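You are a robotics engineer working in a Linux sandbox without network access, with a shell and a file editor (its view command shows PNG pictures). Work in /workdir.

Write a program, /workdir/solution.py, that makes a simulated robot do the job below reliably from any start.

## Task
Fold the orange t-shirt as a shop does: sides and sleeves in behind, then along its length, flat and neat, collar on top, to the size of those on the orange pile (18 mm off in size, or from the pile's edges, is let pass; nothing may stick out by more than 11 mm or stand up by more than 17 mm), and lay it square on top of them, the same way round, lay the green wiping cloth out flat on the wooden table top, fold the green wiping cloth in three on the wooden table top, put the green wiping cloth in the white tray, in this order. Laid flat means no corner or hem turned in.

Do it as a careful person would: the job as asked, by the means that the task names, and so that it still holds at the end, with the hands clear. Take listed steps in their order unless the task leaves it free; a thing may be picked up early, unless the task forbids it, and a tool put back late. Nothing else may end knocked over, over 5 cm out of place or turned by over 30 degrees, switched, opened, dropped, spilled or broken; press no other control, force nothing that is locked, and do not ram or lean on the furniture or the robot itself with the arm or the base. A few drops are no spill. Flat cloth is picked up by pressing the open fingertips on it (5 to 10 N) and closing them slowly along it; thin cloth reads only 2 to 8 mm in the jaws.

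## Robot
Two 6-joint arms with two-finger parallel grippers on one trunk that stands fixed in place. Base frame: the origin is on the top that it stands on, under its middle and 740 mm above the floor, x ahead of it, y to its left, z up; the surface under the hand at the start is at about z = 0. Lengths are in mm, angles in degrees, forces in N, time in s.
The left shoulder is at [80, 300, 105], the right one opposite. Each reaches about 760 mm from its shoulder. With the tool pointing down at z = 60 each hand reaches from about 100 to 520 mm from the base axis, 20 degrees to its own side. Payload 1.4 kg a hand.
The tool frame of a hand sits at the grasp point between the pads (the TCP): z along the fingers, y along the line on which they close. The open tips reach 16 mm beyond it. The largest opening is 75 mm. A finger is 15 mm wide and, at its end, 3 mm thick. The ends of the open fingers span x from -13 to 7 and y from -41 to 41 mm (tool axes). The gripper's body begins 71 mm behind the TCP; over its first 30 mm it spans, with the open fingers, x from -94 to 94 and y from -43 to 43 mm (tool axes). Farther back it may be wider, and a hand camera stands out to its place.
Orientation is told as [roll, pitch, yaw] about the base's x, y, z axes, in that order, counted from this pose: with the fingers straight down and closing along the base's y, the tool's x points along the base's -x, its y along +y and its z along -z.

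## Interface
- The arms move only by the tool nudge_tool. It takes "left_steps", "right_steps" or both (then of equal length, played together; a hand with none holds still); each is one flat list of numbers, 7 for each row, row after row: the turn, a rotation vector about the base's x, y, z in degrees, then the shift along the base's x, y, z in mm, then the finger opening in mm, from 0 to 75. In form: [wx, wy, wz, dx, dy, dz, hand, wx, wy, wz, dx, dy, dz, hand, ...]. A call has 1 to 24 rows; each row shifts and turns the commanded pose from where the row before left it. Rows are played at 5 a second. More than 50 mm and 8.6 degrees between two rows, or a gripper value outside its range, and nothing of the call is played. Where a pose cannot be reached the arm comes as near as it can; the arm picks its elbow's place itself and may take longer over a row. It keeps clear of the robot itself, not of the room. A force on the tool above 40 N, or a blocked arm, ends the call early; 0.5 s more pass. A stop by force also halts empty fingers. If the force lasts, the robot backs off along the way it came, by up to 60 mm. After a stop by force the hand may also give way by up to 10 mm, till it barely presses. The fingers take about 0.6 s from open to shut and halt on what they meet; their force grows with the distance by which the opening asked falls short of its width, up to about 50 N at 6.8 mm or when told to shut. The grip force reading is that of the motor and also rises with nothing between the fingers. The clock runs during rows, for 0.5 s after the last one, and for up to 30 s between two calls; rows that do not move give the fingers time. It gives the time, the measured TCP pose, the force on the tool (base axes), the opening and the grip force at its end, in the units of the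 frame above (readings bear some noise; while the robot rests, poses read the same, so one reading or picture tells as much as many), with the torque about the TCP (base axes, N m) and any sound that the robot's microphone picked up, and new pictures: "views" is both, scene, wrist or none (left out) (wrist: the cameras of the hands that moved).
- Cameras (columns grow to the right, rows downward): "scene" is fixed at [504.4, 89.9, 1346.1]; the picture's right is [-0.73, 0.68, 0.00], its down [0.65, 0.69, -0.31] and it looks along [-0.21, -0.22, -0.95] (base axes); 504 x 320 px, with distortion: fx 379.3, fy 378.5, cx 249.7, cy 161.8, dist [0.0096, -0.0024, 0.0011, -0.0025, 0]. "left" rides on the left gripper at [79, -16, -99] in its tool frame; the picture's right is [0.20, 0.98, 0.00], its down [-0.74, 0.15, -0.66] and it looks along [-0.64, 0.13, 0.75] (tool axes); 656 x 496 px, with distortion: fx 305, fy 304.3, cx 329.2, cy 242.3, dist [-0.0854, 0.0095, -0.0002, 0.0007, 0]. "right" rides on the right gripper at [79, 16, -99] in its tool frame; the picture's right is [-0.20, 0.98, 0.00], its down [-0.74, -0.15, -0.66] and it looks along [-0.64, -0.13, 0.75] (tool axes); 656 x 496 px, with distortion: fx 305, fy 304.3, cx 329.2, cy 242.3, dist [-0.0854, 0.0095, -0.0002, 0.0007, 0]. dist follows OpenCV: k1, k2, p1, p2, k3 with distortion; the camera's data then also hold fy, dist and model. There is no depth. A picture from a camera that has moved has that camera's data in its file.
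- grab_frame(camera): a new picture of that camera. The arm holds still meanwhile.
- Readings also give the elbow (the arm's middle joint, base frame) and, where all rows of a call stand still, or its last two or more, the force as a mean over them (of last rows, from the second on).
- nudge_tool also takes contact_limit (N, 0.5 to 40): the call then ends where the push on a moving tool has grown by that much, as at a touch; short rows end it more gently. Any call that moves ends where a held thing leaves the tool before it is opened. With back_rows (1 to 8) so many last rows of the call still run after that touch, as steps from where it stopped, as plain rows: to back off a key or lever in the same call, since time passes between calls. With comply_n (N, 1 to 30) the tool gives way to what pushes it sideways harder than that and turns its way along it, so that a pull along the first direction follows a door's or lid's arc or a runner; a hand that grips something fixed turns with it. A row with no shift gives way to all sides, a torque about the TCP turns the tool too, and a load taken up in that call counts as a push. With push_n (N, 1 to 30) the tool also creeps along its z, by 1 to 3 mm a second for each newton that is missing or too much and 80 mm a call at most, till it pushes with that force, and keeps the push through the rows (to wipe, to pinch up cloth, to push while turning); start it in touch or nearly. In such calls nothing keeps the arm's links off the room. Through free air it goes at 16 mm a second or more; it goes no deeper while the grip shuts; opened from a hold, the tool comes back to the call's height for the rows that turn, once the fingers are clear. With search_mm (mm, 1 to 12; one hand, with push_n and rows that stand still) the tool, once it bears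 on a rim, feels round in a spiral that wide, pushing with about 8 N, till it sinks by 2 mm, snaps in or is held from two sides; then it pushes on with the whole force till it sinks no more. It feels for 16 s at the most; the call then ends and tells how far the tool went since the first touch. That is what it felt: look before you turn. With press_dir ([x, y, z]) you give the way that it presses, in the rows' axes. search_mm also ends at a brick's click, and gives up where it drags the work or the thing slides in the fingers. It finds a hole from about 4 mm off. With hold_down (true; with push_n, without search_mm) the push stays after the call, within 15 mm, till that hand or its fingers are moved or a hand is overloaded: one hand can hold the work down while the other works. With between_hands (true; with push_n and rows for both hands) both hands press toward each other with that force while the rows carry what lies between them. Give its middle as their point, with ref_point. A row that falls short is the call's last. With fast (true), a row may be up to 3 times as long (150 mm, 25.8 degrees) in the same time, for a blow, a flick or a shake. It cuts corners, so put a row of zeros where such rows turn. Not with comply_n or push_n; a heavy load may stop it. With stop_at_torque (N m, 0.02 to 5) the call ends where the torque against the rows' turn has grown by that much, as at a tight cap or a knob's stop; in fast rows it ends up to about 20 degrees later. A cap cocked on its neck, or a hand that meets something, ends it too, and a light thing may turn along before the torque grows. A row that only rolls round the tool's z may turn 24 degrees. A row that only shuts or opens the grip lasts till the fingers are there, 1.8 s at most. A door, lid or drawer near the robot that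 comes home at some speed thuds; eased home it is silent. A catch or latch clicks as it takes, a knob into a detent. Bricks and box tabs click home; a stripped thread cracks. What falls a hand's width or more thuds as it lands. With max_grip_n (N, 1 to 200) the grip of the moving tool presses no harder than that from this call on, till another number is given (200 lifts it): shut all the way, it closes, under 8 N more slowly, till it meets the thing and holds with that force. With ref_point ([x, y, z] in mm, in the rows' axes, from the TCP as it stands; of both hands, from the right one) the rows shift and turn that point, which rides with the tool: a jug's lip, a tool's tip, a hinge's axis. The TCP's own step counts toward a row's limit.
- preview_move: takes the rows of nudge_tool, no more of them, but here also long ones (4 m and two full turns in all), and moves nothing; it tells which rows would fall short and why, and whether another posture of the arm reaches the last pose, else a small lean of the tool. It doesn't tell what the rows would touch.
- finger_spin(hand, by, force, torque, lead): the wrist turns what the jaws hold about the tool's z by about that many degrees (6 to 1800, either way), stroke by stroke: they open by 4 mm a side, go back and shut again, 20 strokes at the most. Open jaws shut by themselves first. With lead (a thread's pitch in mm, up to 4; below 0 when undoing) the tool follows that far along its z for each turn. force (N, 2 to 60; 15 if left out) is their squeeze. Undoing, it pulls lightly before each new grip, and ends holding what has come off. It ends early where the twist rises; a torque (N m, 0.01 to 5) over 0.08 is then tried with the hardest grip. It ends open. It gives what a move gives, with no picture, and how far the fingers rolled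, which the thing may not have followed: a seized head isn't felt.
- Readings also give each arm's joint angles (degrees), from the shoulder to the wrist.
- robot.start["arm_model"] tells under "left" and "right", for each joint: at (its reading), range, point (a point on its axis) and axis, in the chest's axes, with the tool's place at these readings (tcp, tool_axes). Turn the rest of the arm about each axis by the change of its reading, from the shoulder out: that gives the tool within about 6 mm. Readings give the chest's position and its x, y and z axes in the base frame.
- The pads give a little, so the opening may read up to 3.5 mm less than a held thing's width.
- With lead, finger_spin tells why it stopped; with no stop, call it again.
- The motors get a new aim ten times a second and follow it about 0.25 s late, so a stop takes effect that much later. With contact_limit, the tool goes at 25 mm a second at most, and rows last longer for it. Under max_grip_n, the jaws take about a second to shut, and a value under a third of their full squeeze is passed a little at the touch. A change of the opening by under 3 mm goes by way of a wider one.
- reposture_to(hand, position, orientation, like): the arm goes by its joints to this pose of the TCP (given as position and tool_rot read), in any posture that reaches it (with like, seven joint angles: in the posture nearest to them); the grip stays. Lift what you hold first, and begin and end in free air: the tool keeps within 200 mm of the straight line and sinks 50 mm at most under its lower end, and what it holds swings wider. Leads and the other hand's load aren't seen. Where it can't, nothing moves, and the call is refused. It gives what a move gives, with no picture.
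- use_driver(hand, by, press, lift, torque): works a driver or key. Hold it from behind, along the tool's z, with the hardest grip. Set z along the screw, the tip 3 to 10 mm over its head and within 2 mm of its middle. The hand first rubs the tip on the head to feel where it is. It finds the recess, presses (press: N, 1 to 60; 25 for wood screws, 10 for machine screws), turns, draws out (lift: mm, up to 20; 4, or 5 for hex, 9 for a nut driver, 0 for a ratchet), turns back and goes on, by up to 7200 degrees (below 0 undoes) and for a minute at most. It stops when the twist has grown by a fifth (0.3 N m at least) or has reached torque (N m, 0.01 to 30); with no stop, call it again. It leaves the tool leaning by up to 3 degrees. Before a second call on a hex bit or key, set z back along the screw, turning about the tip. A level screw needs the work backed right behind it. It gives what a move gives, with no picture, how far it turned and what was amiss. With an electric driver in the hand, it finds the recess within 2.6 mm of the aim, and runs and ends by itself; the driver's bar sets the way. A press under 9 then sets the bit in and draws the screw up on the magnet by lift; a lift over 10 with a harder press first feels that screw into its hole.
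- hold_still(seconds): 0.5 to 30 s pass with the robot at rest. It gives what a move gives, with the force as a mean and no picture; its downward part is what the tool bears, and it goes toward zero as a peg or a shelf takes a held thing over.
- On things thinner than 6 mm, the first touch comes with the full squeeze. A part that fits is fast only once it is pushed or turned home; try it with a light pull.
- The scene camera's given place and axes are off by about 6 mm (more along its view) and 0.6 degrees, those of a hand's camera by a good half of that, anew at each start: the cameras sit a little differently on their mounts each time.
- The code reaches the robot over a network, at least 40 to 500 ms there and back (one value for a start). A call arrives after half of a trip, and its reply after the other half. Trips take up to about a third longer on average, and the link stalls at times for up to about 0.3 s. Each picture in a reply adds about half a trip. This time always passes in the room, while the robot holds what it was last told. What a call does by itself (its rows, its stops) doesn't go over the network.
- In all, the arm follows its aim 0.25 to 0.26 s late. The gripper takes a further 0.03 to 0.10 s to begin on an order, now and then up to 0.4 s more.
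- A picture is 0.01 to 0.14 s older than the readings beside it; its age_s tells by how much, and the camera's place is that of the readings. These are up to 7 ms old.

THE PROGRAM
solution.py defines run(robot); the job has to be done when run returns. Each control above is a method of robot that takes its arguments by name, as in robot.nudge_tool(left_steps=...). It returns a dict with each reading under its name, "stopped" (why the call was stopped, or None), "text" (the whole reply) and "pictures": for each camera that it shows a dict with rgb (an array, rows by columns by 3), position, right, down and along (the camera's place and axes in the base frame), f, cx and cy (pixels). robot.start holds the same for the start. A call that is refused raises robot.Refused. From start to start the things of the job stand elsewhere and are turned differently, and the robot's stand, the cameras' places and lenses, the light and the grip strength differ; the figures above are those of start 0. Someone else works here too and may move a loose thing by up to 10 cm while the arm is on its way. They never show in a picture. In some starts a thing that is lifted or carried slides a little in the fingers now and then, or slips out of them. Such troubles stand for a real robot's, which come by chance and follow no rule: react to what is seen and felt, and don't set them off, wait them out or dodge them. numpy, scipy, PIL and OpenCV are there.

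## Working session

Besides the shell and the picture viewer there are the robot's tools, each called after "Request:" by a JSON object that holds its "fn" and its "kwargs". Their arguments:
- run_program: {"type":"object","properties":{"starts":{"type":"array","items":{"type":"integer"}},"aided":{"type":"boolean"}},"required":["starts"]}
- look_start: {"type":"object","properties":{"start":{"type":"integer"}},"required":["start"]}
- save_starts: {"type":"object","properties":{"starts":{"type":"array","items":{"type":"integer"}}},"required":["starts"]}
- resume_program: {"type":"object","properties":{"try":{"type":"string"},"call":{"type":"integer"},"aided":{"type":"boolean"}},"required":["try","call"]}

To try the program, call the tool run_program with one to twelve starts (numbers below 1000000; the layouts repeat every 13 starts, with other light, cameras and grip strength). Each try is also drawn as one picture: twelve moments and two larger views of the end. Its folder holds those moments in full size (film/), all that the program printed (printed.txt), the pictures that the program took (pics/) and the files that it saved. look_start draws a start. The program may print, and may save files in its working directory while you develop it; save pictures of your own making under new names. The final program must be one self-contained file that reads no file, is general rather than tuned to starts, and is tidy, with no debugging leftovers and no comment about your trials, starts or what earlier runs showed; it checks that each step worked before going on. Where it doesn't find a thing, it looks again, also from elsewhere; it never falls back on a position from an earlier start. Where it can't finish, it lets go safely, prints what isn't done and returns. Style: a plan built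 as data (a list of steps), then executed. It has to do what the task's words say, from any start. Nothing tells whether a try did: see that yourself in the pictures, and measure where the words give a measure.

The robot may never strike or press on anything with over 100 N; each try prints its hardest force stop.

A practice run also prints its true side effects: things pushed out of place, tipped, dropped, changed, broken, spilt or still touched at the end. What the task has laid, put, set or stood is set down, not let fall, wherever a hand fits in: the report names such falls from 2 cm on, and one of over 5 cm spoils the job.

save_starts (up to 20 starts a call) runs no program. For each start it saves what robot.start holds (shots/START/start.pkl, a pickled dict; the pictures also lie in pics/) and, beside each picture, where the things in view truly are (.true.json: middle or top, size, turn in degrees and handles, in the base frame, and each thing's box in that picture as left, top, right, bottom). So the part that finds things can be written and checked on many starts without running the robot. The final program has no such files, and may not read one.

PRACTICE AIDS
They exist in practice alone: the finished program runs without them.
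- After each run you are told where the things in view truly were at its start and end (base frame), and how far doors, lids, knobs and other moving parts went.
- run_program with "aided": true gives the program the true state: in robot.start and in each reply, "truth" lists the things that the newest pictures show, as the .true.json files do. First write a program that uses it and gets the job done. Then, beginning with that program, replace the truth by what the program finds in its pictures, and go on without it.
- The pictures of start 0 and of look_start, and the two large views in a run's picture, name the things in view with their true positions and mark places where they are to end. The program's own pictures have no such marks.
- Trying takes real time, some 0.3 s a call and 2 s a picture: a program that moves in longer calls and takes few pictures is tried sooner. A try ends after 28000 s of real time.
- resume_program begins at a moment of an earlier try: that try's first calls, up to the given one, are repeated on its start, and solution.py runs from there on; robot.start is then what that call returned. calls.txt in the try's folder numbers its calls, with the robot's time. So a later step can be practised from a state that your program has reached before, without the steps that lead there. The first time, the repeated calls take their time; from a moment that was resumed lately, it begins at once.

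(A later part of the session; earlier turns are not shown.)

```bash
cd /workdir; cat src/g_green.py; cat src/h_plan.py; cat src/e15.py
```

```text
# --------------------------------------------------------- the green cloth

CLOTH_LONG, CLOTH_SHORT = 378.0, 247.0
CLOTH_AREA = CLOTH_LONG * CLOTH_SHORT
MAT = Frame((446.0, -244.0), 12.0)
MAT_NEAR = -187.0
TRAY_OUTLINE = ((90, 155), (-90, 155))
TRAY_RIM = 25.0
THIN = Touch(outside=6, thickness=1.5, scoop=8, pin=2, force=7, least=1.4)
THIRDS = Touch(outside=12, thickness=3.5, scoop=14, force=7, lead=1.5, least=2.0)
G.update(margin=21.0, drop=12.0, opening=24.0, slide=25.0, roll=35.0, pitch=45.0, speed=260.0, drag=55.0, fold_drop=14.0, arc=85.0, fold_roll=25.0)


class Tip:
    """A convex point of an outline; `square` says from 0 to 1 how much it looks like one of the cloth's own corners."""

    def __init__(self, xy, normal, angle=90.0, square=1.0):
        self.xy, self.normal, self.angle, self.square = xy, normal, angle, square


def tips_of(patch):
    ring = ndimage.gaussian_filter1d(patch.outline, 1.2, axis=0, mode="wrap")
    run = np.r_[0, np.cumsum(np.linalg.norm(np.diff(ring, axis=0), axis=1))]

    def at(offset):
        return np.column_stack([np.interp(run + offset, run, ring[:, k], period=run[-1] + 2) for k in (0, 1)])

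    def angle(a, b):
        return np.degrees(np.arccos(np.clip((a * b).sum(1) / np.linalg.norm(a, axis=1) / np.linalg.norm(b, axis=1), -1, 1)))

    near, wide = angle(at(22) - ring, at(-22) - ring), angle(at(50) - at(10), at(-50) - at(-10))
    sharp = np.where(patch.distance((at(22) + at(-22)) / 2) < 0, near, 180)
    middle = (at(40) + at(-40)) / 2
    tips = []
    for k in np.nonzero((sharp < 145) & (sharp == ndimage.minimum_filter1d(sharp, 25, mode="wrap")))[0]:
        square = math.exp(-(max(wide[k] - 92, 0) / 20) ** 2 - (max(85 - wide[k], 0) / 50) ** 2 - (max(near[k] - 106, 0) / 10) ** 2)
        tips.append(Tip(ring[k], heading_of(ring[k] - middle[k]), near[k], square))
    return tips


def green_in(picture):
    found = picture.patches("green", CLOTH_Z, 4000)
    return found[0] if found else None


def find_green(rig, job):
    """Looks at the green cloth with the right arm swung away from it."""
    def parking():
        return PARKED_AHEAD if job.green_at is None or job.green_at[1] < -470 else PARKED

    for _ in range(2):
        used = parking()
        cloth = seek(rig, green_in, "the green cloth", used)
        job.green_at = cloth.centre
        if parking() is used:
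            break
    return cloth


def tip_grips(rig, side, cloth, tip, layers=1, line=None):
    """The pinches on a tip that the arm can make, as (cost, grip, the arm's skeleton), cheapest first.

    `line` is the heading from the right hand to the left one; pinches that close across it are preferred.
    """
    arm, found = rig.arms[side], []
    radial, touch = arm.outward(tip.xy), THIN._replace(thickness=THIN.thickness * layers)
    if side == "left" and np.linalg.norm(tip.xy - rig.arms["right"].base[:2]) < 150:
        return found
    for heading in radial + np.arange(-110.0, 111, 10):
        skew = wrap(heading + 90 - tip.normal, 180)
        grip = TipGrip(cloth, tip.xy, tip.normal, tip.normal + skew, heading, touch, G["margin"])
        grip.layers = layers  #dev
        if grip.edge is None:
            break
        jaws = rig.offsets.to_arm(side, grip.jaws)
        if np.linalg.norm(jaws - arm.base[:2]) < 140 + 50 * max(math.cos(math.radians(heading - radial)), 0):
            continue
        (lean, _), room = pinching_tilt(rig, side, grip)
        if room > 5:
            cost = 0.6 * abs(skew) if line is None else 0.3 * abs(skew) + 0.6 * min(abs(wrap(heading - line - 180)), 110)
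            cost += 0.7 * lean + 0.6 * max(abs(skew) - 50, 0) + 0.05 * abs(heading - radial)
            found.append((cost, grip, rig.skeleton(side, Pose(at_height(jaws, 20), tool_axes(heading, lean)))))
    return sorted(found, key=lambda choice: choice[0])


def pair_grips(choices):
    """The cheapest of both hands' choices that keep the arms apart; None if there are none."""
    for left, right in sorted(((a, b) for a in choices["left"] for b in choices["right"]), key=lambda pair: pair[0][0] + pair[1][0]):
        if spatial.distance.cdist(left[2], right[2]).min() > 125:
            return {"left": left[1], "right": right[1]}
    return None


class Edge:
    """The line between two tips of the cloth, with how much it looks like one of the cloth's own edges that the hands can take."""

    def __init__(self, cloth, left, right):
        self.cloth, self.tips = cloth, {"left": left, "right": right}
        self.line, span = heading_of(left.xy - right.xy), np.linalg.norm(left.xy - right.xy)
        ahead = Frame(right.xy, self.line - 90).local(cloth.outline)[:, 0]
        self.leads = ahead.max() < -ahead.min()
        overhang, hollow = min(ahead.max(), -ahead.min()), cloth.distance(np.linspace(left.xy, right.xy, 9)[2:-1]).max()
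        short, long = (math.exp(-((span - side + 10) / 28) ** 2) for side in (CLOTH_SHORT, CLOTH_LONG))
        self.neat = not self.leads and min(left.square, right.square, short) > 0.5 and cloth.area > 0.7 * CLOTH_AREA
        slant = wrap(self.line - 90 - MAT.heading)
        self.worth = left.square + right.square + max(short, 0.7 * long) - overhang / 60 - hollow / 60 - abs(slant) / 400 + 0.4 * self.neat
        if not (-108 < slant < 68 and 150 < span < 400):
            self.worth = -math.inf

    def grips(self, rig, side):
        return tip_grips(rig, side, self.cloth, self.tips[side], 1 + (self.tips[side].square < 0.3), self.line)


def best_edge(rig, cloth, held=None):
    """The most promising edge and the grips on its ends, one of which the left hand may hold already; else None."""
    tips = tips_of(cloth)
    lefts = [Tip(held.jaws + 18 * along(held.normal), held.normal)] if held else tips
    for edge in sorted((Edge(cloth, a, b) for a in lefts for b in tips if a is not b), key=lambda edge: -edge.worth)[:5]:
        if edge.worth > 0.7:
            left = [(0, held, rig.skeleton("left", rig.aim["left"]))] if held else edge.grips(rig, "left")
            grips = left and pair_grips({"left": left, "right": edge.grips(rig, "right")})
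            log("pair", [(t.xy.round().tolist(), round(t.square, 2)) for t in edge.tips.values()], round(edge.worth, 2), "neat", edge.neat, "leads", edge.leads, bool(grips))  #dev
            if grips:
                return edge, grips
    return None


def lay_by_two(rig, grips, way, flips):
    """Lifts the cloth between both hands, draws it taut, and lays it out along the mat, away from the robot or, with way -1, toward it.

    Where the cloth `flips` over, or the fingers cannot lean with it, they turn till they close across it.
    """
    starts = {side: rig.aim[side].tip[:2] for side in SIDES}
    across, centre = starts["left"] - starts["right"], (starts["left"] + starts["right"]) / 2
    slant, width = wrap(heading_of(across) - 90 - MAT.heading), min(np.linalg.norm(across) - 12, 385)
    spins, headings = {}, {}
    for side, grip in grips.items():
        relative = wrap(grip.heading - MAT.heading - slant)
        spins[side] = (90 * np.sign(relative - 8) - relative) * (flips or way < 0) - slant
        grip.heading = rig.arms[side].outward(starts[side]) + wrap(grip.heading - rig.arms[side].outward(starts[side]))
    log("lay", way, "flips", flips, "slant", round(slant), {s: (round(g.heading), round(spins[s])) for s, g in grips.items()})  #dev

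    def poses(centre, z, width, pitch, share=1.0):
        frame, goals = Frame(centre, MAT.heading + slant * (1 - share)), {}
        for side, sign in HANDED.items():
            xy = frame.place(0, sign * width / 2)
            radial = rig.arms[side].outward(xy)
            headings[side] = np.clip(grips[side].heading + spins[side] * share, radial - 102, radial + 102)
            room = max(np.linalg.norm(xy - rig.arms[side].base[:2]) - 130, 0) / 3.5 if side == "right" or way < 0 else max(xy[0] - 190, 0) / 2.5
            tool = pitched(tool_axes(headings[side]), frame.heading - 35 * sign * (way < 0), min(pitch, room))
            goals[side] = rig.tilted(side, xy, z, tool, 0)
        return goals

    def follow(rows, speed):
        carry(rig, {side: [row[side] for row in rows] for side in SIDES}, speed=speed)

    def course(width):
        """How far the cloth hangs down from hands that far apart, and where they begin and end to lay it."""
        depth = float(np.interp(width, (265, 305), (CLOTH_LONG - 15, CLOTH_SHORT - 15)))
        ends = (MAT_NEAR - 50, depth - 143) if way > 0 else (MAT_NEAR + 15 + depth + G["drag"], MAT_NEAR + 15)
        return depth, *(rig.offsets.to_arm("right", MAT.place(u, 114 - width / 2)) for u in ends)

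    pitch = G["pitch"] if way > 0 else G["roll"]
    depth, first, last = course(width)
    follow([poses(centre + (first - centre) * ease(t), 25 + depth * min(1, 1.4 * t) ** 0.8, width, pitch * t, ease(t))
            for t in np.linspace(0, 1, 9)[1:]], 320)
    for _ in range(10):
        width += 16
        follow([poses(course(width)[1], depth + 25, width, pitch)], 150)
        reached = np.linalg.norm(rig.read("left").tip - rig.read("right").tip)
        log("taut", round(width), round(reached))  #dev
        if width - reached > 19 or reached > 370:
            break
    width = min(width, reached + 8)
    depth, first, last = course(width)
    floor = G["drop"] + rig.contact("left", last)
    heights = np.interp(np.linspace(0, 1, 11), (0, 0.3, 1), (depth + 20, depth - 45, floor))
    follow([poses(first + (last - first) * t, z, width, pitch) for t, z in zip(np.linspace(0, 1, 11), heights)], G["speed"])
    snap(rig, "laid") if SEE else None; [wrist(rig, s, "glaid") for s in SIDES if SEE and way < 0]  #dev
    for side, grip in grips.items():
        grip.heading, grip.normal = headings[side], MAT.heading + 90 * HANDED[side]
        grip.edge = rig.read(side).tip[:2] + rig.offsets.at(side, last)[0] + grip.bite * along(grip.normal)


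def trail(rig, grip):
    """The right hand hangs the cloth from its grip and trails it over the table. Gives the cloth, its tail end and their length."""
    length = math.hypot(CLOTH_LONG, CLOTH_SHORT)
    first, last = np.array([325.0, 20.0]), np.array([285.0, -560.0])
    carry(rig, {"right": [rig.pose("right", grip.pose.tip[:2], 120, grip.heading, 0)]}, speed=300)
    stop = rig.travel({"right": rig.pose("right", (grip.pose.tip[:2] + [420, -220]) / 2, length - 60, None, 0)})
    stop = stop or rig.travel({"right": rig.pose("right", first, length, None, 0)})
    check(stop is None, stop)
    carry(rig, {"right": [rig.pose("right", first + (last - first) * t, 16 + (length - 16) * (1 - t) ** 1.1, None, 0)
                          for t in np.linspace(0, 1, 9)[1:]]}, speed=320)
    grip.heading = rig.arms["right"].outward(last)
    grip.normal = grip.heading - 90
    kite = green_in(rig.look("scene"))
    check(kite is not None, "the trailed cloth is not in sight")
    head = rig.read("right").tip[:2] + rig.offsets.at("right", last)[0]
    end = kite.outline[np.argmax(np.linalg.norm(kite.outline - head, axis=1))]
    behind = kite.points[np.linalg.norm(kite.points - end, axis=1) < 55].mean(axis=0)
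    log("tail", end, round(np.linalg.norm(end - head)))  #dev
    return kite, Tip(end, heading_of(end - behind)), np.linalg.norm(end - head)


def take_heap(rig, cloth):
    """The right hand takes the sharpest tip of a heap, or else its middle."""
    choices = [(tip, *options[0]) for tip in tips_of(cloth) if tip.xy[1] > -700
               for options in [tip_grips(rig, "right", cloth, tip, 3)] if options]
    if choices:
        grip = min(choices, key=lambda c: c[0].angle - 0.25 * np.linalg.norm(c[0].xy - cloth.centre) + 0.1 * c[1])[2]
        close_on(rig, cloth, {"right": grip}, False)
        if rig.read("right").opening > THIN.least:
            return grip
        let_go(rig, {"right": grip.normal}, 22, 8)
    middle = cloth.points[np.argmin(cloth.distance(cloth.points))]
    heading = rig.arms["right"].outward(middle)
    grip = TipGrip(cloth, middle, heading + 90, heading + 90, heading, THIN, 60)
    pinch(rig, cloth, {"right": grip}, False)
    return grip


def open_up(rig, cloth):
    """Gets hold of the ends of an edge.

    The tail of the trailed cloth is a corner; trailed from there, its tail is the opposite corner. Laid out from both of
    these, the cloth shows its other two.
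    """
    grip = take_heap(rig, cloth)
    for enough in (385, 360, 330, 0):
        kite, tail, length = trail(rig, grip)
        side = "left" if length > enough and tip_grips(rig, "left", kite, tail, 2) else "right"
        options = tip_grips(rig, side, kite, tail, 2)
        check(options, "the green cloth's tail is out of reach")
        if side == "right":
            let_go(rig, {"right": -90})
            grip = options[0][1]
        pinch(rig, kite, {side: options[0][1]}, False)
        if side == "left":
            break
    check(side == "left", "the left hand cannot reach the green cloth's tail")
    held = options[0][1]
    lay_by_two(rig, {"left": held, "right": grip}, 1, False)
    let_go(rig, {"right": -90}, 40, 10)
    rig.park({"right": PARKED["right"]})
    cloth = green_in(rig.look("scene"))
    found = cloth and best_edge(rig, cloth, held)
    check(found, "the green cloth shows no corner next to the one in the hand")
    pinch(rig, cloth, {"right": found[1]["right"]}, False)
    return found


def lay_flat(rig, job):
    """Hangs the cloth from the ends of an edge and draws it out on the mat.

    Laid away from the robot, its near corners come out whole; laid toward the robot from these, all of them do.
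    """
    cloth = find_green(rig, job)
    log("green", cloth.centre, round(cloth.area / CLOTH_AREA, 2), [(t.xy.round().tolist(), round(t.angle), round(t.square, 2)) for t in tips_of(cloth)])  #dev
    found = best_edge(rig, cloth) if cloth.area > 0.4 * CLOTH_AREA and job.failed_lays % 3 < 2 else None
    job.green_at, job.failed_lays = MAT.origin, job.failed_lays + 1
    if found:
        pinch(rig, cloth, found[1], False)
    edge, grips = found or open_up(rig, cloth)
    way = -1 if edge.neat else 1
    lay_by_two(rig, grips, way, not edge.leads and not edge.neat)
    let_go(rig, {side: MAT.heading + sign * (50 if way > 0 else 150) for side, sign in HANDED.items()}, G["opening"], G["slide"])
    job.failed_lays = 0


def lies_in_thirds(rig, job, thirds):
    """Whether the cloth lies on the mat as an oblong of its full width and so many thirds of its length, with whole corners."""
    cloth = find_green(rig, job)
    frame, length, width = box_frame(cloth, MAT.heading)
    gaps = cloth.distance([frame.place(u * length / 2, v * width / 2) for u in (-1, 1) for v in (-1, 1)])
    near, aside = MAT.local(frame.place(-length / 2, 0))
    log("thirds", thirds, round(near), round(aside), round(frame.heading), round(length), round(width), round(cloth.area / length / width, 3), gaps)  #dev
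    slack = 11 if thirds == 3 else 22
    return (abs(length - CLOTH_LONG * thirds / 3) < slack + 3 and abs(width - CLOTH_SHORT) < slack + 2 and gaps.max() < slack
            and cloth.area > (1 - slack / 200) * length * width
            and abs(near - MAT_NEAR - 30) < 65 and abs(aside) < 60 and abs(frame.heading - MAT.heading) < 20)


def fold_in_three(rig, job):
    """Both hands take the side edges a third from the far end and lay them on the near end; the far third trails on top."""
    cloth = find_green(rig, job)
    frame, length, width = box_frame(cloth, MAT.heading)

    def effort(side, grip):
        (lean, _), room = pinching_tilt(rig, side, grip)
        return lean + 0.5 * abs(grip.heading - frame.heading) + 100 * (room <= 5)

    grips = {side: min((SideGrip(cloth, frame, length / 6, side, G["margin"] + 4, THIN, skew) for skew in range(0, -41, -8)),
                       key=partial(effort, side)) for side in SIDES}
    pinch(rig, cloth, grips)
    ends = {side: rig.offsets.to_arm(side, frame.place(frame.local(grip.jaws)[0] - 2 * length / 3 + 9, frame.local(grip.jaws)[1] + 4 * HANDED[side]))
            for side, grip in grips.items()}

    def pose(side, t):
        xy = grips[side].pose.tip[:2] + (ends[side] - grips[side].pose.tip[:2]) * ease(t) + 4 * math.sin(math.pi * t) * HANDED[side] * frame.axes[1]
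        z = rig.contact(side, xy) + 8 + (G["fold_drop"] - 8) * t + G["arc"] * math.sin(math.pi * t)
        return rig.tilted(side, xy, z, held_tool(side, frame.heading, grips[side].heading - frame.heading, 10 + (G["fold_roll"] - 10) * t), 0)

    carry(rig, {side: [pose(side, t) for t in np.linspace(0, 1, 13)[1:]] for side in SIDES}, speed=150)
    settle(rig, {side: pose(side, 1) for side in SIDES})
    [wrist(rig, s, "flaid") for s in SIDES]  #dev
    let_go(rig, {side: frame.heading + 90 * sign for side, sign in HANDED.items()}, 22, 25)
    [wrist(rig, s, "ffreed") for s in SIDES]  #dev


def find_tray(rig):
    tray, xy = Block("white", TRAY_OUTLINE, 0.0, TRAY_RIM), TABLE.points()
    within = (xy[..., 0] > 90) & (xy[..., 1] < 440) & (np.linalg.norm(xy - rig.arms["left"].base[:2], axis=2) < 600)

    def tray_in(picture):
        white = picture.mapped(picture.score["white"] > 0, 20)
        if tray.search(white & within, picture.mapped(picture.wood, 20) & ~white, np.arange(-44, 45, 4)) < 0.35:
            return None
        align(tray, [Sighting(picture, "white")])
        return tray

    return seek(rig, tray_in, "the tray")


def into_tray(rig, job):
    """Both hands lift the folded cloth by its near corners and draw it out in the tray."""
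    job.tray, cloth = find_tray(rig), find_green(rig, job)
    frame, length, _ = box_frame(cloth, MAT.heading)
    berth = Berth(job.tray, 4.0, TRAY_RIM + 4)
    berth.survey(rig, 60, (125, -125))
    grips = {side: CornerGrip(cloth, frame, -length / 2, side, 26, 22, THIRDS) for side in SIDES}
    pinch(rig, cloth, grips, False)
    hand_over(rig, grips, frame, length, berth, 12, 14, pitch=28)
    let_go(rig, {side: job.tray.frame.heading + 90 * sign for side, sign in HANDED.items()}, 22, 8)
    inspect_tray(rig, job)  #dev


def is_in_tray(rig, job):
    """Whether the green cloth lies wholly inside the tray's rim, about as large as when it was folded."""
    if job.tray is None:
        return False
    cloth = seek(rig, green_in, "the green cloth", PARKED_RIGHT)
    beyond = (np.abs(job.tray.frame.local(cloth.outline)) - [job.tray.length / 2, job.tray.width / 2]).max()
    log("beyond the tray", round(beyond), round(3 * cloth.area / CLOTH_AREA, 2))  #dev
    return beyond < 8 and cloth.area < 0.45 * CLOTH_AREA


# ---------------------------------------------------------------- the plan

class Step(NamedTuple):
    """What is to be reached, how, how to see that it is, and whether the next step can undo it."""

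    aim: str
    act: Callable
    done: Callable
    tries: int = 3
    fragile: bool = False


PLAN = [
    Step("fold the shirt's left side in", partial(fold_side, sign=1, drop=15), partial(side_is_in, sign=1)),
    Step("fold the shirt's right side in", partial(fold_side, sign=-1, drop=22), partial(side_is_in, sign=-1)),
    Step("bring the shirt within reach of both hands", swing_strip, strip_in_reach, 4, True),
    Step("fold the shirt along its length", fold_length, is_halved),
    Step("turn the shirt the same way round as the pile", turn_round, is_turned),
    Step("lay the shirt on the pile", stack, is_stacked),
    Step("lay the green cloth out flat", lay_flat, partial(lies_in_thirds, thirds=3), 12, True),
    Step("fold the green cloth in three", fold_in_three, partial(lies_in_thirds, thirds=1), 4, True),
    Step("put the green cloth in the tray", into_tray, is_in_tray, 4),
]


def holds(step, rig, job):
    try:
        return step.done(rig, job)
    except Setback as trouble:
        log("not done:", step.aim, trouble)  #dev
        return False


def execute(plan, rig, job):
    """Works through the steps, going back to one that has come undone. Gives those that are not done."""
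    index, tries = 0, [0] * len(plan)
    while index < len(plan):
        step = plan[index]
        if holds(step, rig, job):
            index += 1
        elif index and plan[index - 1].fragile and not holds(plan[index - 1], rig, job):
            index -= 1
        elif tries[index] == step.tries:
            break
        else:
            tries[index] += 1
            log("STEP", step.aim, "call", rig.robot.n, "t", rig.reply["clock"])  #dev
            try:
                step.act(rig, job)
            except (Setback, rig.robot.Refused) as trouble:
                print(f"Setback in the step '{step.aim}': {trouble}")
                log("SETBACK", trouble)  #dev
                put_down(rig)
    return plan[index:]


def run(robot):
    rig = Rig(robot)
    left_over = execute(PLAN, rig, Job())
    put_down(rig)
    rig.park()
    print("Not done: " + "; ".join(step.aim for step in left_over) if left_over else "All steps are done.")

def run(robot):
    global SEE
    rig=begin(robot); n=which(robot); job=Job(); BUDGET[0]=1500; random.seed(n+100)
    V={0:dict(pats=True),2:dict(),4:dict(skews=(30,-30),back=52,pats=True),5:dict(skews=(0,-15)),10:dict(skews=(20,-45),back=40,bite=30)}
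    W={3:{},6:dict(roll=45,drop=10),9:dict(roll=20,pitch=25),1:dict(fold_roll=45),7:dict(arc=60),11:dict(drag=80)}
    if n in V:
        plan=vary(PLAN,'stack',**V[n]); log('VARIANT',V[n]); plan[5]=plan[5]._replace(act=seeing(plan[5].act),tries=1)
        left=execute(plan[:6],rig,job); log('LEFT',[s.aim for s in left],'wall',round(time.time()-rig.robot.t0)); put_down(rig)
        if left and not job.stacked: return
    else:
        find_shirt(rig,job,3); dump(rig)
        try: Berth(job.pile,PILE_TOP,PILE_TOP+12).survey(rig,-95,(100,-75))
        except Setback as e: log('SETBACK',e)
    plan=PLAN[6:]; plan[1]=plan[1]._replace(act=seeing(plan[1].act)); plan[2]=plan[2]._replace(act=seeing(plan[2].act))
    greens(rig,job,plan,[W.get(n,{})])
```

```bash
cd /workdir; cat src/f_shirt.py; cat src/dev.py
```

```text
# --------------------------------------------------------------- the shirt

PILE_OUTLINE = ((122, 88), (100, 96), (50, 103), (-10, 107), (-75, 108), (-102, 98), (-120, 84))
PILE_TOP, PACKET_THICKNESS = 41.0, 24.0
STRIP_Z, PACKET_Z = 7.0, 10.0
HALF_WIDTH = 97.0
CUFF = Touch(outside=12, thickness=3, scoop=10)
SHOULDER = Touch(outside=10, thickness=6, scoop=15, force=5)
PACKET = Touch(outside=12, thickness=9, scoop=28, lead=2, least=2.5)


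class Job:
    """What is known so far about the things on the table."""

    def __init__(self):
        self.pile = Block("orange", PILE_OUTLINE, 6.0, 33.0)
        self.shirt_at = self.axis = self.green_at = self.tray = None
        self.stacked, self.failed_lays = False, 0


def find_shirt(rig, job, level):
    """The shirt's patch on the table map; the pile is found along with it."""
    pile = job.pile

    def shirt_in(picture):
        eye = picture.position
        above = eye[:2] + (TABLE.points().reshape(-1, 2) - eye[:2]) * (eye[2] - pile.level) / (eye[2] - level)
        clear = pile.pose is None or pile.distance(above, eye, pile.pose).reshape(TABLE.shape) > 5
        found = picture.patches("orange", level, 100000 if job.shirt_at is None else 30000, clear)
        near = [patch for patch in found if job.shirt_at is None or np.linalg.norm(patch.centre - job.shirt_at) < 200]
        return near[0] if near else None

    def pile_in(picture):
        inside = picture.mapped(picture.score["orange"] > 0, pile.level) & (shirt.field > 12)
        before = pile.pose
        if pile.search(inside, picture.mapped(picture.wood, pile.level) & ~inside, np.arange(-42, 43, 3)) < 0.25:
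            pile.pose = before
            return None
        align(pile, [Sighting(picture, "orange")])
        return pile

    shirt = seek(rig, shirt_in, "the shirt")
    job.shirt_at = shirt.centre
    rig.obstacles[seek(rig, pile_in, "the pile")] = PILE_TOP
    return shirt


def find_axis(rig, job, sign):
    """The shirt, and its axis: from its symmetry while it is spread, later from its folded left edge if that has moved."""
    shirt = find_shirt(rig, job, CLOTH_Z)
    axis, misfit = shirt_frame(shirt) if sign > 0 else (job.axis, 0)
    if sign < 0:
        top = axis.local(shirt.outline)[:, 0].min()
        offset, slope = fit_line([(u, side_of(shirt, axis, top + u, 1) - HALF_WIDTH - 4) for u in np.linspace(70, 440, 12)])
        if max(abs(top), abs(offset), abs(offset + 480 * slope)) > 22:
            axis = Frame(axis.place(top, offset), axis.heading + math.degrees(slope))
    if job.axis is None or misfit < 3.5 and (sign < 0 or cuff_of(shirt, axis, sign)):
        job.axis = axis
    return shirt, job.axis


def side_is_in(rig, job, sign):
    shirt, axis = find_axis(rig, job, sign)
    log("side", sign, axis.origin, round(axis.heading, 1), profile(shirt, axis))  #dev
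    return (axis.local(shirt.outline)[:, 1] * sign).max() < HALF_WIDTH + 26


def fold_edge(rig, line, sign):
    """Offset and slope of a side fold's edge from its line, outward; None if the arm hides too much of it."""
    picture = rig.look("scene")
    local = line.local(picture.on_level(picture.edge_pixels("orange"), STRIP_Z)) * [1, sign]
    local = local[(local[:, 0] > 60) & (local[:, 0] < 470) & (np.abs(local[:, 1] - 8) < 38)]
    if len(local) < 18 or np.ptp(local[:, 0]) < 160:
        return None
    offset, slope = fit_line(local)
    return offset + 2, slope


def fold_side(rig, job, sign, drop):
    """Takes a sleeve by its cuff, or else what sticks out most, and lays it over in a low arc, which draws the side along."""
    (shirt, axis), side, short = find_axis(rig, job, sign), "right", 18.0
    cuff, normal = cuff_of(shirt, axis, sign), axis.heading + 90 * sign
    edge = np.mean(cuff, axis=0) if cuff else shirt.outermost(normal)
    if cuff:
        normal = heading_of(cuff[1] - cuff[0]) + 90 * sign
    grip = Grip(edge, normal, 28, wrap(normal + 90, 180), CUFF)
    pinch(rig, shirt, {side: grip})

    line = Frame(axis.place(0, sign * HALF_WIDTH), axis.heading)
    u, v = line.local(grip.jaws)
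    start, z = grip.pose.tip[:2], grip.pose.tip[2]
    end, inward = rig.offsets.to_arm(side, line.place(u, -sign * max(sign * v - short, 20))), -sign * line.axes[1]
    heading = wrap(2 * line.heading - grip.heading)

    def pose(xy, height, share=1.0):
        tool = tool_axes(grip.heading + wrap(heading - grip.heading) * share, 0, sign * 25 * min(1, 1.5 * share))
        return rig.tilted(side, xy, z + height, tool, 0)

    carry(rig, {side: [pose(start + (end - start) * ease(t), 10 + (drop - 3) * t + 0.38 * abs(v) * math.sin(math.pi * t), ease(t))
                       for t in np.linspace(0.1, 1, 10)]})
    for gain in (0.8, 1.0):
        edge = fold_edge(rig, line, sign)
        log("fold edge", edge)  #dev
        if edge is None:
            end = end + inward * short * (gain < 1)
            break
        offset, slope = edge
        end = end + inward * np.clip(2 * gain * (offset + slope * u), -4, 45) - line.axes[0] * np.clip(1.6 * slope * abs(v), -20, 20)
        carry(rig, {side: [pose(end, drop + 7 * (gain < 1))]}, speed=80)
    rig.move({side: [pose(end, drop)]}, speed=80)
    let_go(rig, {side: heading - 90 * sign}, 20, 55)


def find_strip(rig, job):
    """The shirt with both sides in, its length and its width. The job's axis then runs from its collar to its hem."""
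    strip = find_shirt(rig, job, STRIP_Z)
    frame, length, width = box_frame(strip, job.axis.heading)
    check(length > 420 and width < 2 * HALF_WIDTH + 45, "the shirt does not lie in a strip")
    job.axis = Frame(frame.place(-length / 2, 0), frame.heading)
    return strip, length, width


def strip_reach(rig, axis, length, width):
    """How near a strip's shoulder lies to the right arm, and how far its hem from the left one."""
    return (np.linalg.norm(axis.place(42, -width / 2 + 10) - rig.arms["right"].base[:2]),
            np.linalg.norm(axis.place(length - 45, width / 2 - 10) - rig.arms["left"].base[:2]))


def strip_in_reach(rig, job):
    strip, length, width = find_strip(rig, job)
    near, far = strip_reach(rig, job.axis, length, width)
    log("strip", job.axis.origin, round(job.axis.heading, 1), round(length), round(width), "near", round(near), "far", round(far), profile(strip, job.axis))  #dev
    return near > 187 and far < 690


def swing_strip(rig, job):
    """Slides the hem end of the strip to the left, as far as the pile lets it, till both hands reach both of its ends."""
    _, length, width = find_strip(rig, job)
    pivot, pile = job.axis.place(0.15 * length, 0), job.pile
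    for heading in np.arange(0, 24.0):
        goal = Frame(pivot - 0.15 * length * along(heading), heading)
        while strip_reach(rig, goal, length, width)[0] < 208:
            goal = Frame(goal.place(3, 0), heading)
        edge = np.array([goal.place(u, width / 2) for u in np.linspace(0, length, 12)])
        if pile.distance(edge, at_height(pile.pose, 1000), pile.pose).min() < 45 or strip_reach(rig, goal, length, width)[1] < 645:
            break
    start, end = (frame.place(0.75 * length, width / 2 - 25) for frame in (job.axis, goal))
    heading, way = rig.arms["right"].outward((start + end) / 2), end - start + 11 * unit(end - start)
    slide(rig, "right", [(start + way * t, heading + (goal.heading - job.axis.heading) * t) for t in np.linspace(0, 1, 6)], 120)
    job.shirt_at = goal.place(length / 2, 0)


def hem_ahead(rig, side, frame, u, v):
    """How far beyond u a hand's camera sees the hem, by that hand's own readings; None if it does not see it."""
    sighting = sight(rig, side, "orange")
    local = (frame.local(sighting.cast(STRIP_Z)[0] - sighting.shift) - [u, v]) * [1, HANDED[side]]
    near = local[(np.abs(local[:, 0]) < 30) & (local[:, 1] > -70) & (local[:, 1] < 8), 0]
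    return float(np.median(near)) if len(near) >= 25 else None


def fold_length(rig, job, spin=75.0, bite=20, beyond=-2.0, back=30, wider=4.0, release=(30, 30)):
    """Both hands take the shoulders and lay them on the hem."""
    strip, length, _ = find_strip(rig, job)
    frame = job.axis
    grips = {side: CornerGrip(strip, frame, 0, side, back, bite, SHOULDER._replace(lead=2.0 * (side == "left"))) for side in SIDES}
    for grip in grips.values():
        grip.view, grip.within = np.zeros(2), 260.0
    pinch(rig, strip, grips)
    local = {side: frame.local(grip.jaws) for side, grip in grips.items()}
    middle = (side_of(strip, frame, length - 40, 1) - side_of(strip, frame, length - 40, -1)) / 2
    log("jaws", local, middle)  #dev
    hems = {side: rig.offsets.to_arm(side, frame.place(length, middle / 2 + local[side][1] + sign * wider)) for side, sign in HANDED.items()}

    def pose(side, t):
        start, end = grips[side].pose.tip, hems[side] + (beyond - local[side][0]) * frame.axes[0]
        z = start[2] + 10 + 16 * t + 80 * max(math.sin(math.pi * t), 0) ** 0.7
        lean = 30 * min(1, 4 * t) * (1 if side == "right" else min(1, 2.5 * (1 - t)))
        tool = held_tool(side, frame.heading, HANDED[side] * spin * min(1, 2 * t), lean)
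        return rig.tilted(side, start[:2] + (end - start[:2]) * ease(t), z, tool, 0)

    carry(rig, {side: [pose(side, t) for t in np.linspace(0, 0.74, 11)[1:]] for side in SIDES}, speed=190)
    seen = {side: hem_ahead(rig, side, frame, *frame.local(hems[side])) for side in SIDES}
    log("hem", seen)  #dev
    known = [gap for gap in seen.values() if gap is not None] or [0.0]
    for side, gap in seen.items():
        hems[side] += (np.mean(known) if gap is None else gap) * frame.axes[0]
    carry(rig, {side: [pose(side, t) for t in np.linspace(0.74, 1, 5)[1:]] for side in SIDES}, speed=150)
    settle(rig, {side: pose(side, 1) for side in SIDES})
    let_go(rig, {"left": frame.heading, "right": frame.heading - 45}, *release)
    [wrist(rig, s, "landed") for s in SIDES]  #dev
    job.shirt_at = frame.place(0.75 * length, 0)


def find_packet(rig, job):
    """The shirt folded in half, its middle with the heading from fold to collar, its length and its width."""
    packet = find_shirt(rig, job, PACKET_Z).hull()
    frame, length, width = box_frame(packet, job.axis.heading)
    log("packet", frame.origin, round(frame.heading, 1), round(length), round(width), round(packet.area / length / width, 2))  #dev
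    check(abs(length - job.pile.length) < 45 and abs(width - job.pile.width) < 40, "the shirt is not folded to the pile's size")
    return packet, frame, length, width


def is_halved(rig, job):
    return bool(find_packet(rig, job))


def is_turned(rig, job):
    return abs(wrap(find_packet(rig, job)[1].heading - 190)) < 28


def turn_round(rig, job, inside=28, final=384.0):
    """Presses on the packet's fold and tows it through a half circle, so that its collar end comes to face the robot."""
    (_, frame, length, _), radius = find_packet(rig, job), 170.0
    first = 180 + wrap(frame.heading - 90) + 90
    axle, goal = frame.place(inside + radius - length / 2, 0), np.array([378.0, min(-205.0, job.pile.pose[1] - 340)])
    course = heading_of(goal - axle) % 360
    if first > 240 or np.linalg.norm(goal - axle) < 60:
        course = first
    stations = [(axle, a) for a in np.linspace(first, course, 3)]
    stations += [(axle + (goal - axle) * t, course) for t in np.linspace(0.2, 1, 5)]
    stations += [(goal, a) for a in np.linspace(course, final, 14)[1:]]
    try:
        slide(rig, "right", [(centre + radius * along(a), a - 268) for centre, a in stations], 200)
    finally:
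        hand = rig.read("right")
        job.axis = Frame(hand.tip[:2], heading_of(hand.tool[:, 1]) - 10)
        job.shirt_at = job.axis.place(90, 0)


def stack(rig, job, skews=(10, -30), back=46, bite=25, pitch=0.0, drag=26, drop=14, tension=6, release=(30, 25), pats=False):
    """Both hands lift the packet by its shoulders and hem, and draw it out on the pile."""
    packet, frame, length, width = find_packet(rig, job)
    frame = Frame(frame.origin, frame.heading + 180)
    berth = Berth(job.pile, PILE_TOP, PILE_TOP + PACKET_THICKNESS / 2)
    berth.survey(rig, -95, (100, -75))
    grips = {side: CornerGrip(packet, frame, -length / 2, side, back, bite, PACKET, skew) for side, skew in zip(SIDES, skews)}
    pinch(rig, packet, grips, False)
    hand_over(rig, grips, frame, length, berth, drag, drop, pitch, tension)
    let_go(rig, {side: grip.normal - frame.heading + job.pile.frame.heading for side, grip in grips.items()}, *release)
    job.stacked, rig.obstacles[job.pile] = True, PILE_TOP + 40
    inspect_pile(rig, job)  #dev
    if pats:
        rig.obstacles[job.pile] = PILE_TOP + 20
        rig.park({"right": -40})
        for spots in (((-70, 85), (-70, -85)), ((100, -70), (100, 0), (100, 70))):
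            pat(rig, "left", [berth.pose(rig, "left", u, v, 10, tool_axes(0)).shifted(0, 24) for u, v in spots])
            snap(rig, "patted")  #dev
        rig.obstacles[job.pile] = PILE_TOP + 40
        inspect_pile(rig, job)  #dev


def is_stacked(rig, job):
    """Whether the shirt was laid on the pile, and nothing orange lies beside that."""
    if not job.stacked:
        return False
    pile = Block("orange", PILE_OUTLINE, 6.0, PILE_TOP + 0.7 * PACKET_THICKNESS)

    def spread(picture):
        found = [patch for patch in picture.patches("orange", pile.level, 3000) if np.linalg.norm(patch.centre - job.pile.pose[:2]) < 600]
        return max((pile.distance(patch.outline, picture.position, job.pile.pose).max() for patch in found), default=None)

    beyond = seek(rig, spread, "the pile")
    log("beyond the pile", round(beyond))  #dev
    return beyond < 40


# ---- development helpers
import pickle, time, os
from PIL import Image
class Spy:
    def __init__(self, robot):
        self._r=robot; self.start=robot.start; self.Refused=robot.Refused; self.log=[]; self.rig=None; self.t0=time.time(); self.n=0
    def __getattr__(self,name):
        f=getattr(self._r,name)
        def g(**kw):
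            if PHASE[0]=='green' and time.time()-self.t0>BUDGET[0]: raise TimeUp()
            t=time.time(); r=f(**kw); self.n+=1
            e={k:v for k,v in r.items() if k not in ('pictures',)}
            e['name']=name; e['kw']=kw; e['wall']=time.time()-t; e['n']=self.n
            e['pictures']={c:{k:v for k,v in p.items() if k!='rgb'} for c,p in r.get('pictures',{}).items()}
            if self.rig: e['aim']={s:(p.tip.copy(),p.tool.copy(),p.opening) for s,p in self.rig.aim.items()}
            self.log.append(e); pickle.dump(self.log,open('log.pkl','wb'))
            return r
        return g
LOG=open('log.txt','a')
def log(*a): print(*a,file=LOG,flush=True)
def begin(robot):
    np.set_printoptions(precision=1,suppress=True,linewidth=200)
    spy=Spy(robot); rig=Rig(spy); spy.rig=rig
    if robot.start['clock']>0:
        for s in SIDES:
            if robot.start[s+'_gripper_force']>10: rig.aim[s].opening=0.0
    return rig
def show(rig,tag,sides=SIDES):
    out=f"{rig.robot.n:3d} {tag:8s} t={rig.reply['clock']:.1f}"
    for s in sides:
        m=rig.read(s); a=rig.aim[s]
        out+=f" |{s[0]} {m.tip} err{m.tip-a.tip} rot{turn_between(a.tool,m.tool)} F{np.array(rig.reply[s+'_force'])} w{rig.reply[s+'_grip_width']}"
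    log(out,rig.reply['stopped'] or '',*[l for l in rig.reply['text'].splitlines() if 'out of reach' in l])
def truth(rig,name='orange t-shirt'):
    for t in rig.reply.get('truth',[]):
        if t['name']==name: return t
TOP=Grid((-50,760),(450,-760)[::-1],1.5)
def snap(rig,tag,cam='scene',z=2):
    return rig.look(cam)
def save_top(rig,c,tag,z=2):
    Image.fromarray(TOP.draw(c,c.rgb,z,cv2.INTER_CUBIC)).save(f'top_{rig.robot.n:03d}_{tag}.png')

def which(robot):
    import glob
    p=robot.start['pictures']['scene']['position']
    return int(min(CAMS,key=lambda k:np.linalg.norm(np.array(CAMS[k])-p)))
CAMS={0: [504.4, 89.9, 1346.1], 1: [657.8, 113.0, 1298.2], 2: [538.9, 39.7, 1346.7], 3: [221.1, 33.4, 1367.3], 4: [371.0, 203.2, 1333.9], 5: [231.8, 300.6, 1301.3], 6: [-83.5, 68.6, 1317.0], 7: [182.2, 162.7, 1345.7], 8: [295.8, 113.9, 1351.2], 9: [238.7, -38.4, 1376.9], 10: [242.8, -23.6, 1384.8], 11: [586.4, 89.8, 1326.5], 12: [473.3, -31.8, 1370.1], 13: [461.3, 89.8, 1353.7], 14: [414.0, 115.2, 1352.2], 15: [185.5, 184.8, 1338.6], 16: [258.2, -22.1, 1375.0], 17: [376.7, 205.4, 1329.9], 18: [323.6, 127.8, 1357.2], 19: [261.7, 149.4, 1353.6], 20: [201.1, 102.3, 1362.0], 21: [164.5, 70.5, 1359.2], 22: [216.5, 106.3, 1353.1], 23: [347.6, 185.0, 1341.0], 24: [416.5, 158.6, 1342.9], 25: [482.9, 178.9, 1326.6], 26: [125.7, 239.5, 1317.8], 27: [359.0, 260.8, 1313.8], 28: [257.8, 142.1, 1353.8], 29: [18.8, 227.9, 1297.1], 30: [507.2, 139.2, 1332.9], 31: [293.5, 139.6, 1355.1], 32: [393.2, 206.7, 1331.2], 33: [217.7, 83.1, 1367.0], 34: [246.1, 135.0, 1347.4], 35: [255.8, 132.2, 1347.1], 36: [252.5, 170.5, 1347.2], 37: [257.2, -9.7, 1384.2], 38: [331.2, 185.3, 1342.0], 39: [373.1, 159.1, 1347.9]}

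def wrist(rig,side,tag):
    c=rig.look(side); Image.fromarray(c.rgb).save(f'w_{rig.robot.n:03d}_{tag}.png'); return c
def report(rig,c):
    save_top(rig,c,'s',3)
    for name in (['orange t-shirt'] if PHASE[0]=='shirt' else ['green wiping cloth']):
        T=truth(rig,name)
        if T: log('TRUTH',rig.robot.n,rig.reply['clock'],{k:v for k,v in T.items() if k in('centre','top_z','own_corners','neck','lies_open')})
PHASE=['shirt']; SEE=False; BUDGET=[1e9]
class TimeUp(Exception): pass
def inspect_pile(rig,job):
    F=job.pile.frame; [wrist(rig,s,'freed') for s in SIDES]
    rig.park({'right':-40})
    rig.travel({'left':rig.pose('left',F.place(-60,0),230,None,75,lean=30)}); c=wrist(rig,'left','piletop')
    rig.travel({'left':rig.pose('left',F.place(-170,60),100,None,75,lean=30)})
    rig.travel({'left':Pose(at_height(F.place(-130,30),120),tool_axes(-10,55),75)}); wrist(rig,'left','pilenear')
    rig.travel({'right':rig.pose('right',F.place(-40,-200),120,60,75)})
    rig.travel({'right':rig.tilted('right',F.place(-20,-170),30,tool_axes(70,30),75)}); wrist(rig,'right','pileside')
    rig.travel({'right':rig.pose('right',F.place(-60,-250),120,40,75)})
def inspect_tray(rig,job):
    rig.park({'right':-40}); rig.travel({'left':rig.pose('left',job.tray.frame.place(30,0),170,-10,75,lean=20)}); wrist(rig,'left','tray')
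def profile(P,F,us=(40,100,170,250,330,410,465)):
    return [[int(round(side_of(P,F,u,sg))) for u in us] for sg in (1,-1)]
def clearance(p): return (p.tcp+HULL@p.tool.T)[:,2].min()
def dump(rig):
    s='right'; A=rig.pose(s,(420,-250),3,0,60)
    rig.travel({s:A.shifted(30*UP)}); rig.move({s:[rig.pressing(s,A,6),rig.pressing(s,A.shifted(.1*UP,0),6)]},grip_speed=80)
    rig.travel({s:rig.pose(s,(560,-250),380,None,0)}); rig.travel({s:rig.pose(s,(800,-290),230,None,0)}); rig.move({s:[rig.aim[s].shifted(UP,60)]},grip_speed=200)
    rig.travel({s:rig.pose(s,(500,-300),200,None,60)})
def untray(rig,job):
    s='left'; A=rig.pose(s,rig.offsets.to_arm(s,job.tray.frame.place(20,-40)),8,0,60)
    rig.travel({s:A.shifted(60*UP)}); rig.move({s:[rig.pressing(s,A,6),rig.pressing(s,A.shifted(.1*UP,0),6)]},grip_speed=80)
    rig.travel({s:rig.pose(s,A.tip[:2]+[40,0],330,None,0)}); rig.travel({s:rig.pose(s,(330,-200),300,None,0)}); rig.move({s:[rig.pose(s,(330,-200),40,None,0)]})
    let_go(rig,{s:90}); job.tray=None; job.green_at=MAT.origin
def vary(plan,name,**kw):
    return [s._replace(act=partial(s.act,**kw)) if getattr(s.act,'func',s.act).__name__==name else s for s in plan]
def seeing(act):
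    def f(*a,**k):
        global SEE
        SEE=True
        try: return act(*a,**k)
        finally: SEE=False
    f.__name__=getattr(act,'func',act).__name__; return f
def greens(rig,job,plan,variants=({},)):
    PHASE[0]='green'; base=dict(G)
    try:
        for k in range(20):
            G.update(base); G.update(variants[k%len(variants)]); log('ROUND',k,variants[k%len(variants)])
            left=execute(plan,rig,job); log('LEFT',[s.aim for s in left],'wall',round(time.time()-rig.robot.t0)); put_down(rig)
            if os.path.exists('/tmp/mock/log.txt') and os.getcwd()=='/tmp/mock': break
            if job.tray is not None: untray(rig,job)
    except TimeUp: log('TIMEUP')

import random
FAM={'F0':(19,dict(outside=10,thickness=1.5,pin=0,lead=2.5)),'F1':(23,dict(outside=3,thickness=3,pin=5.5,lead=0)),
     'F2':(21,dict(outside=6,thickness=1,pin=2,lead=0)),'F3':(31,dict(outside=10,thickness=2,pin=0,lead=1.5))}
def shuffle(grip,patch):
    if patch.colour!='green' or isinstance(grip,CornerGrip) or not FAM: return
    k=random.choice(sorted(FAM)); m,kw=FAM[k]; kw=dict(kw,force=random.choice((7,10))); L=getattr(grip,'layers',1)
    kw['thickness']+=1.5*(L-1); grip.touch=THIN._replace(**kw); grip.kind=f"KIND {k} {kw['force']} {L}"
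    if isinstance(grip,TipGrip):
        if grip.margin<50: grip.margin=m
    else: grip.bite=m+4
```

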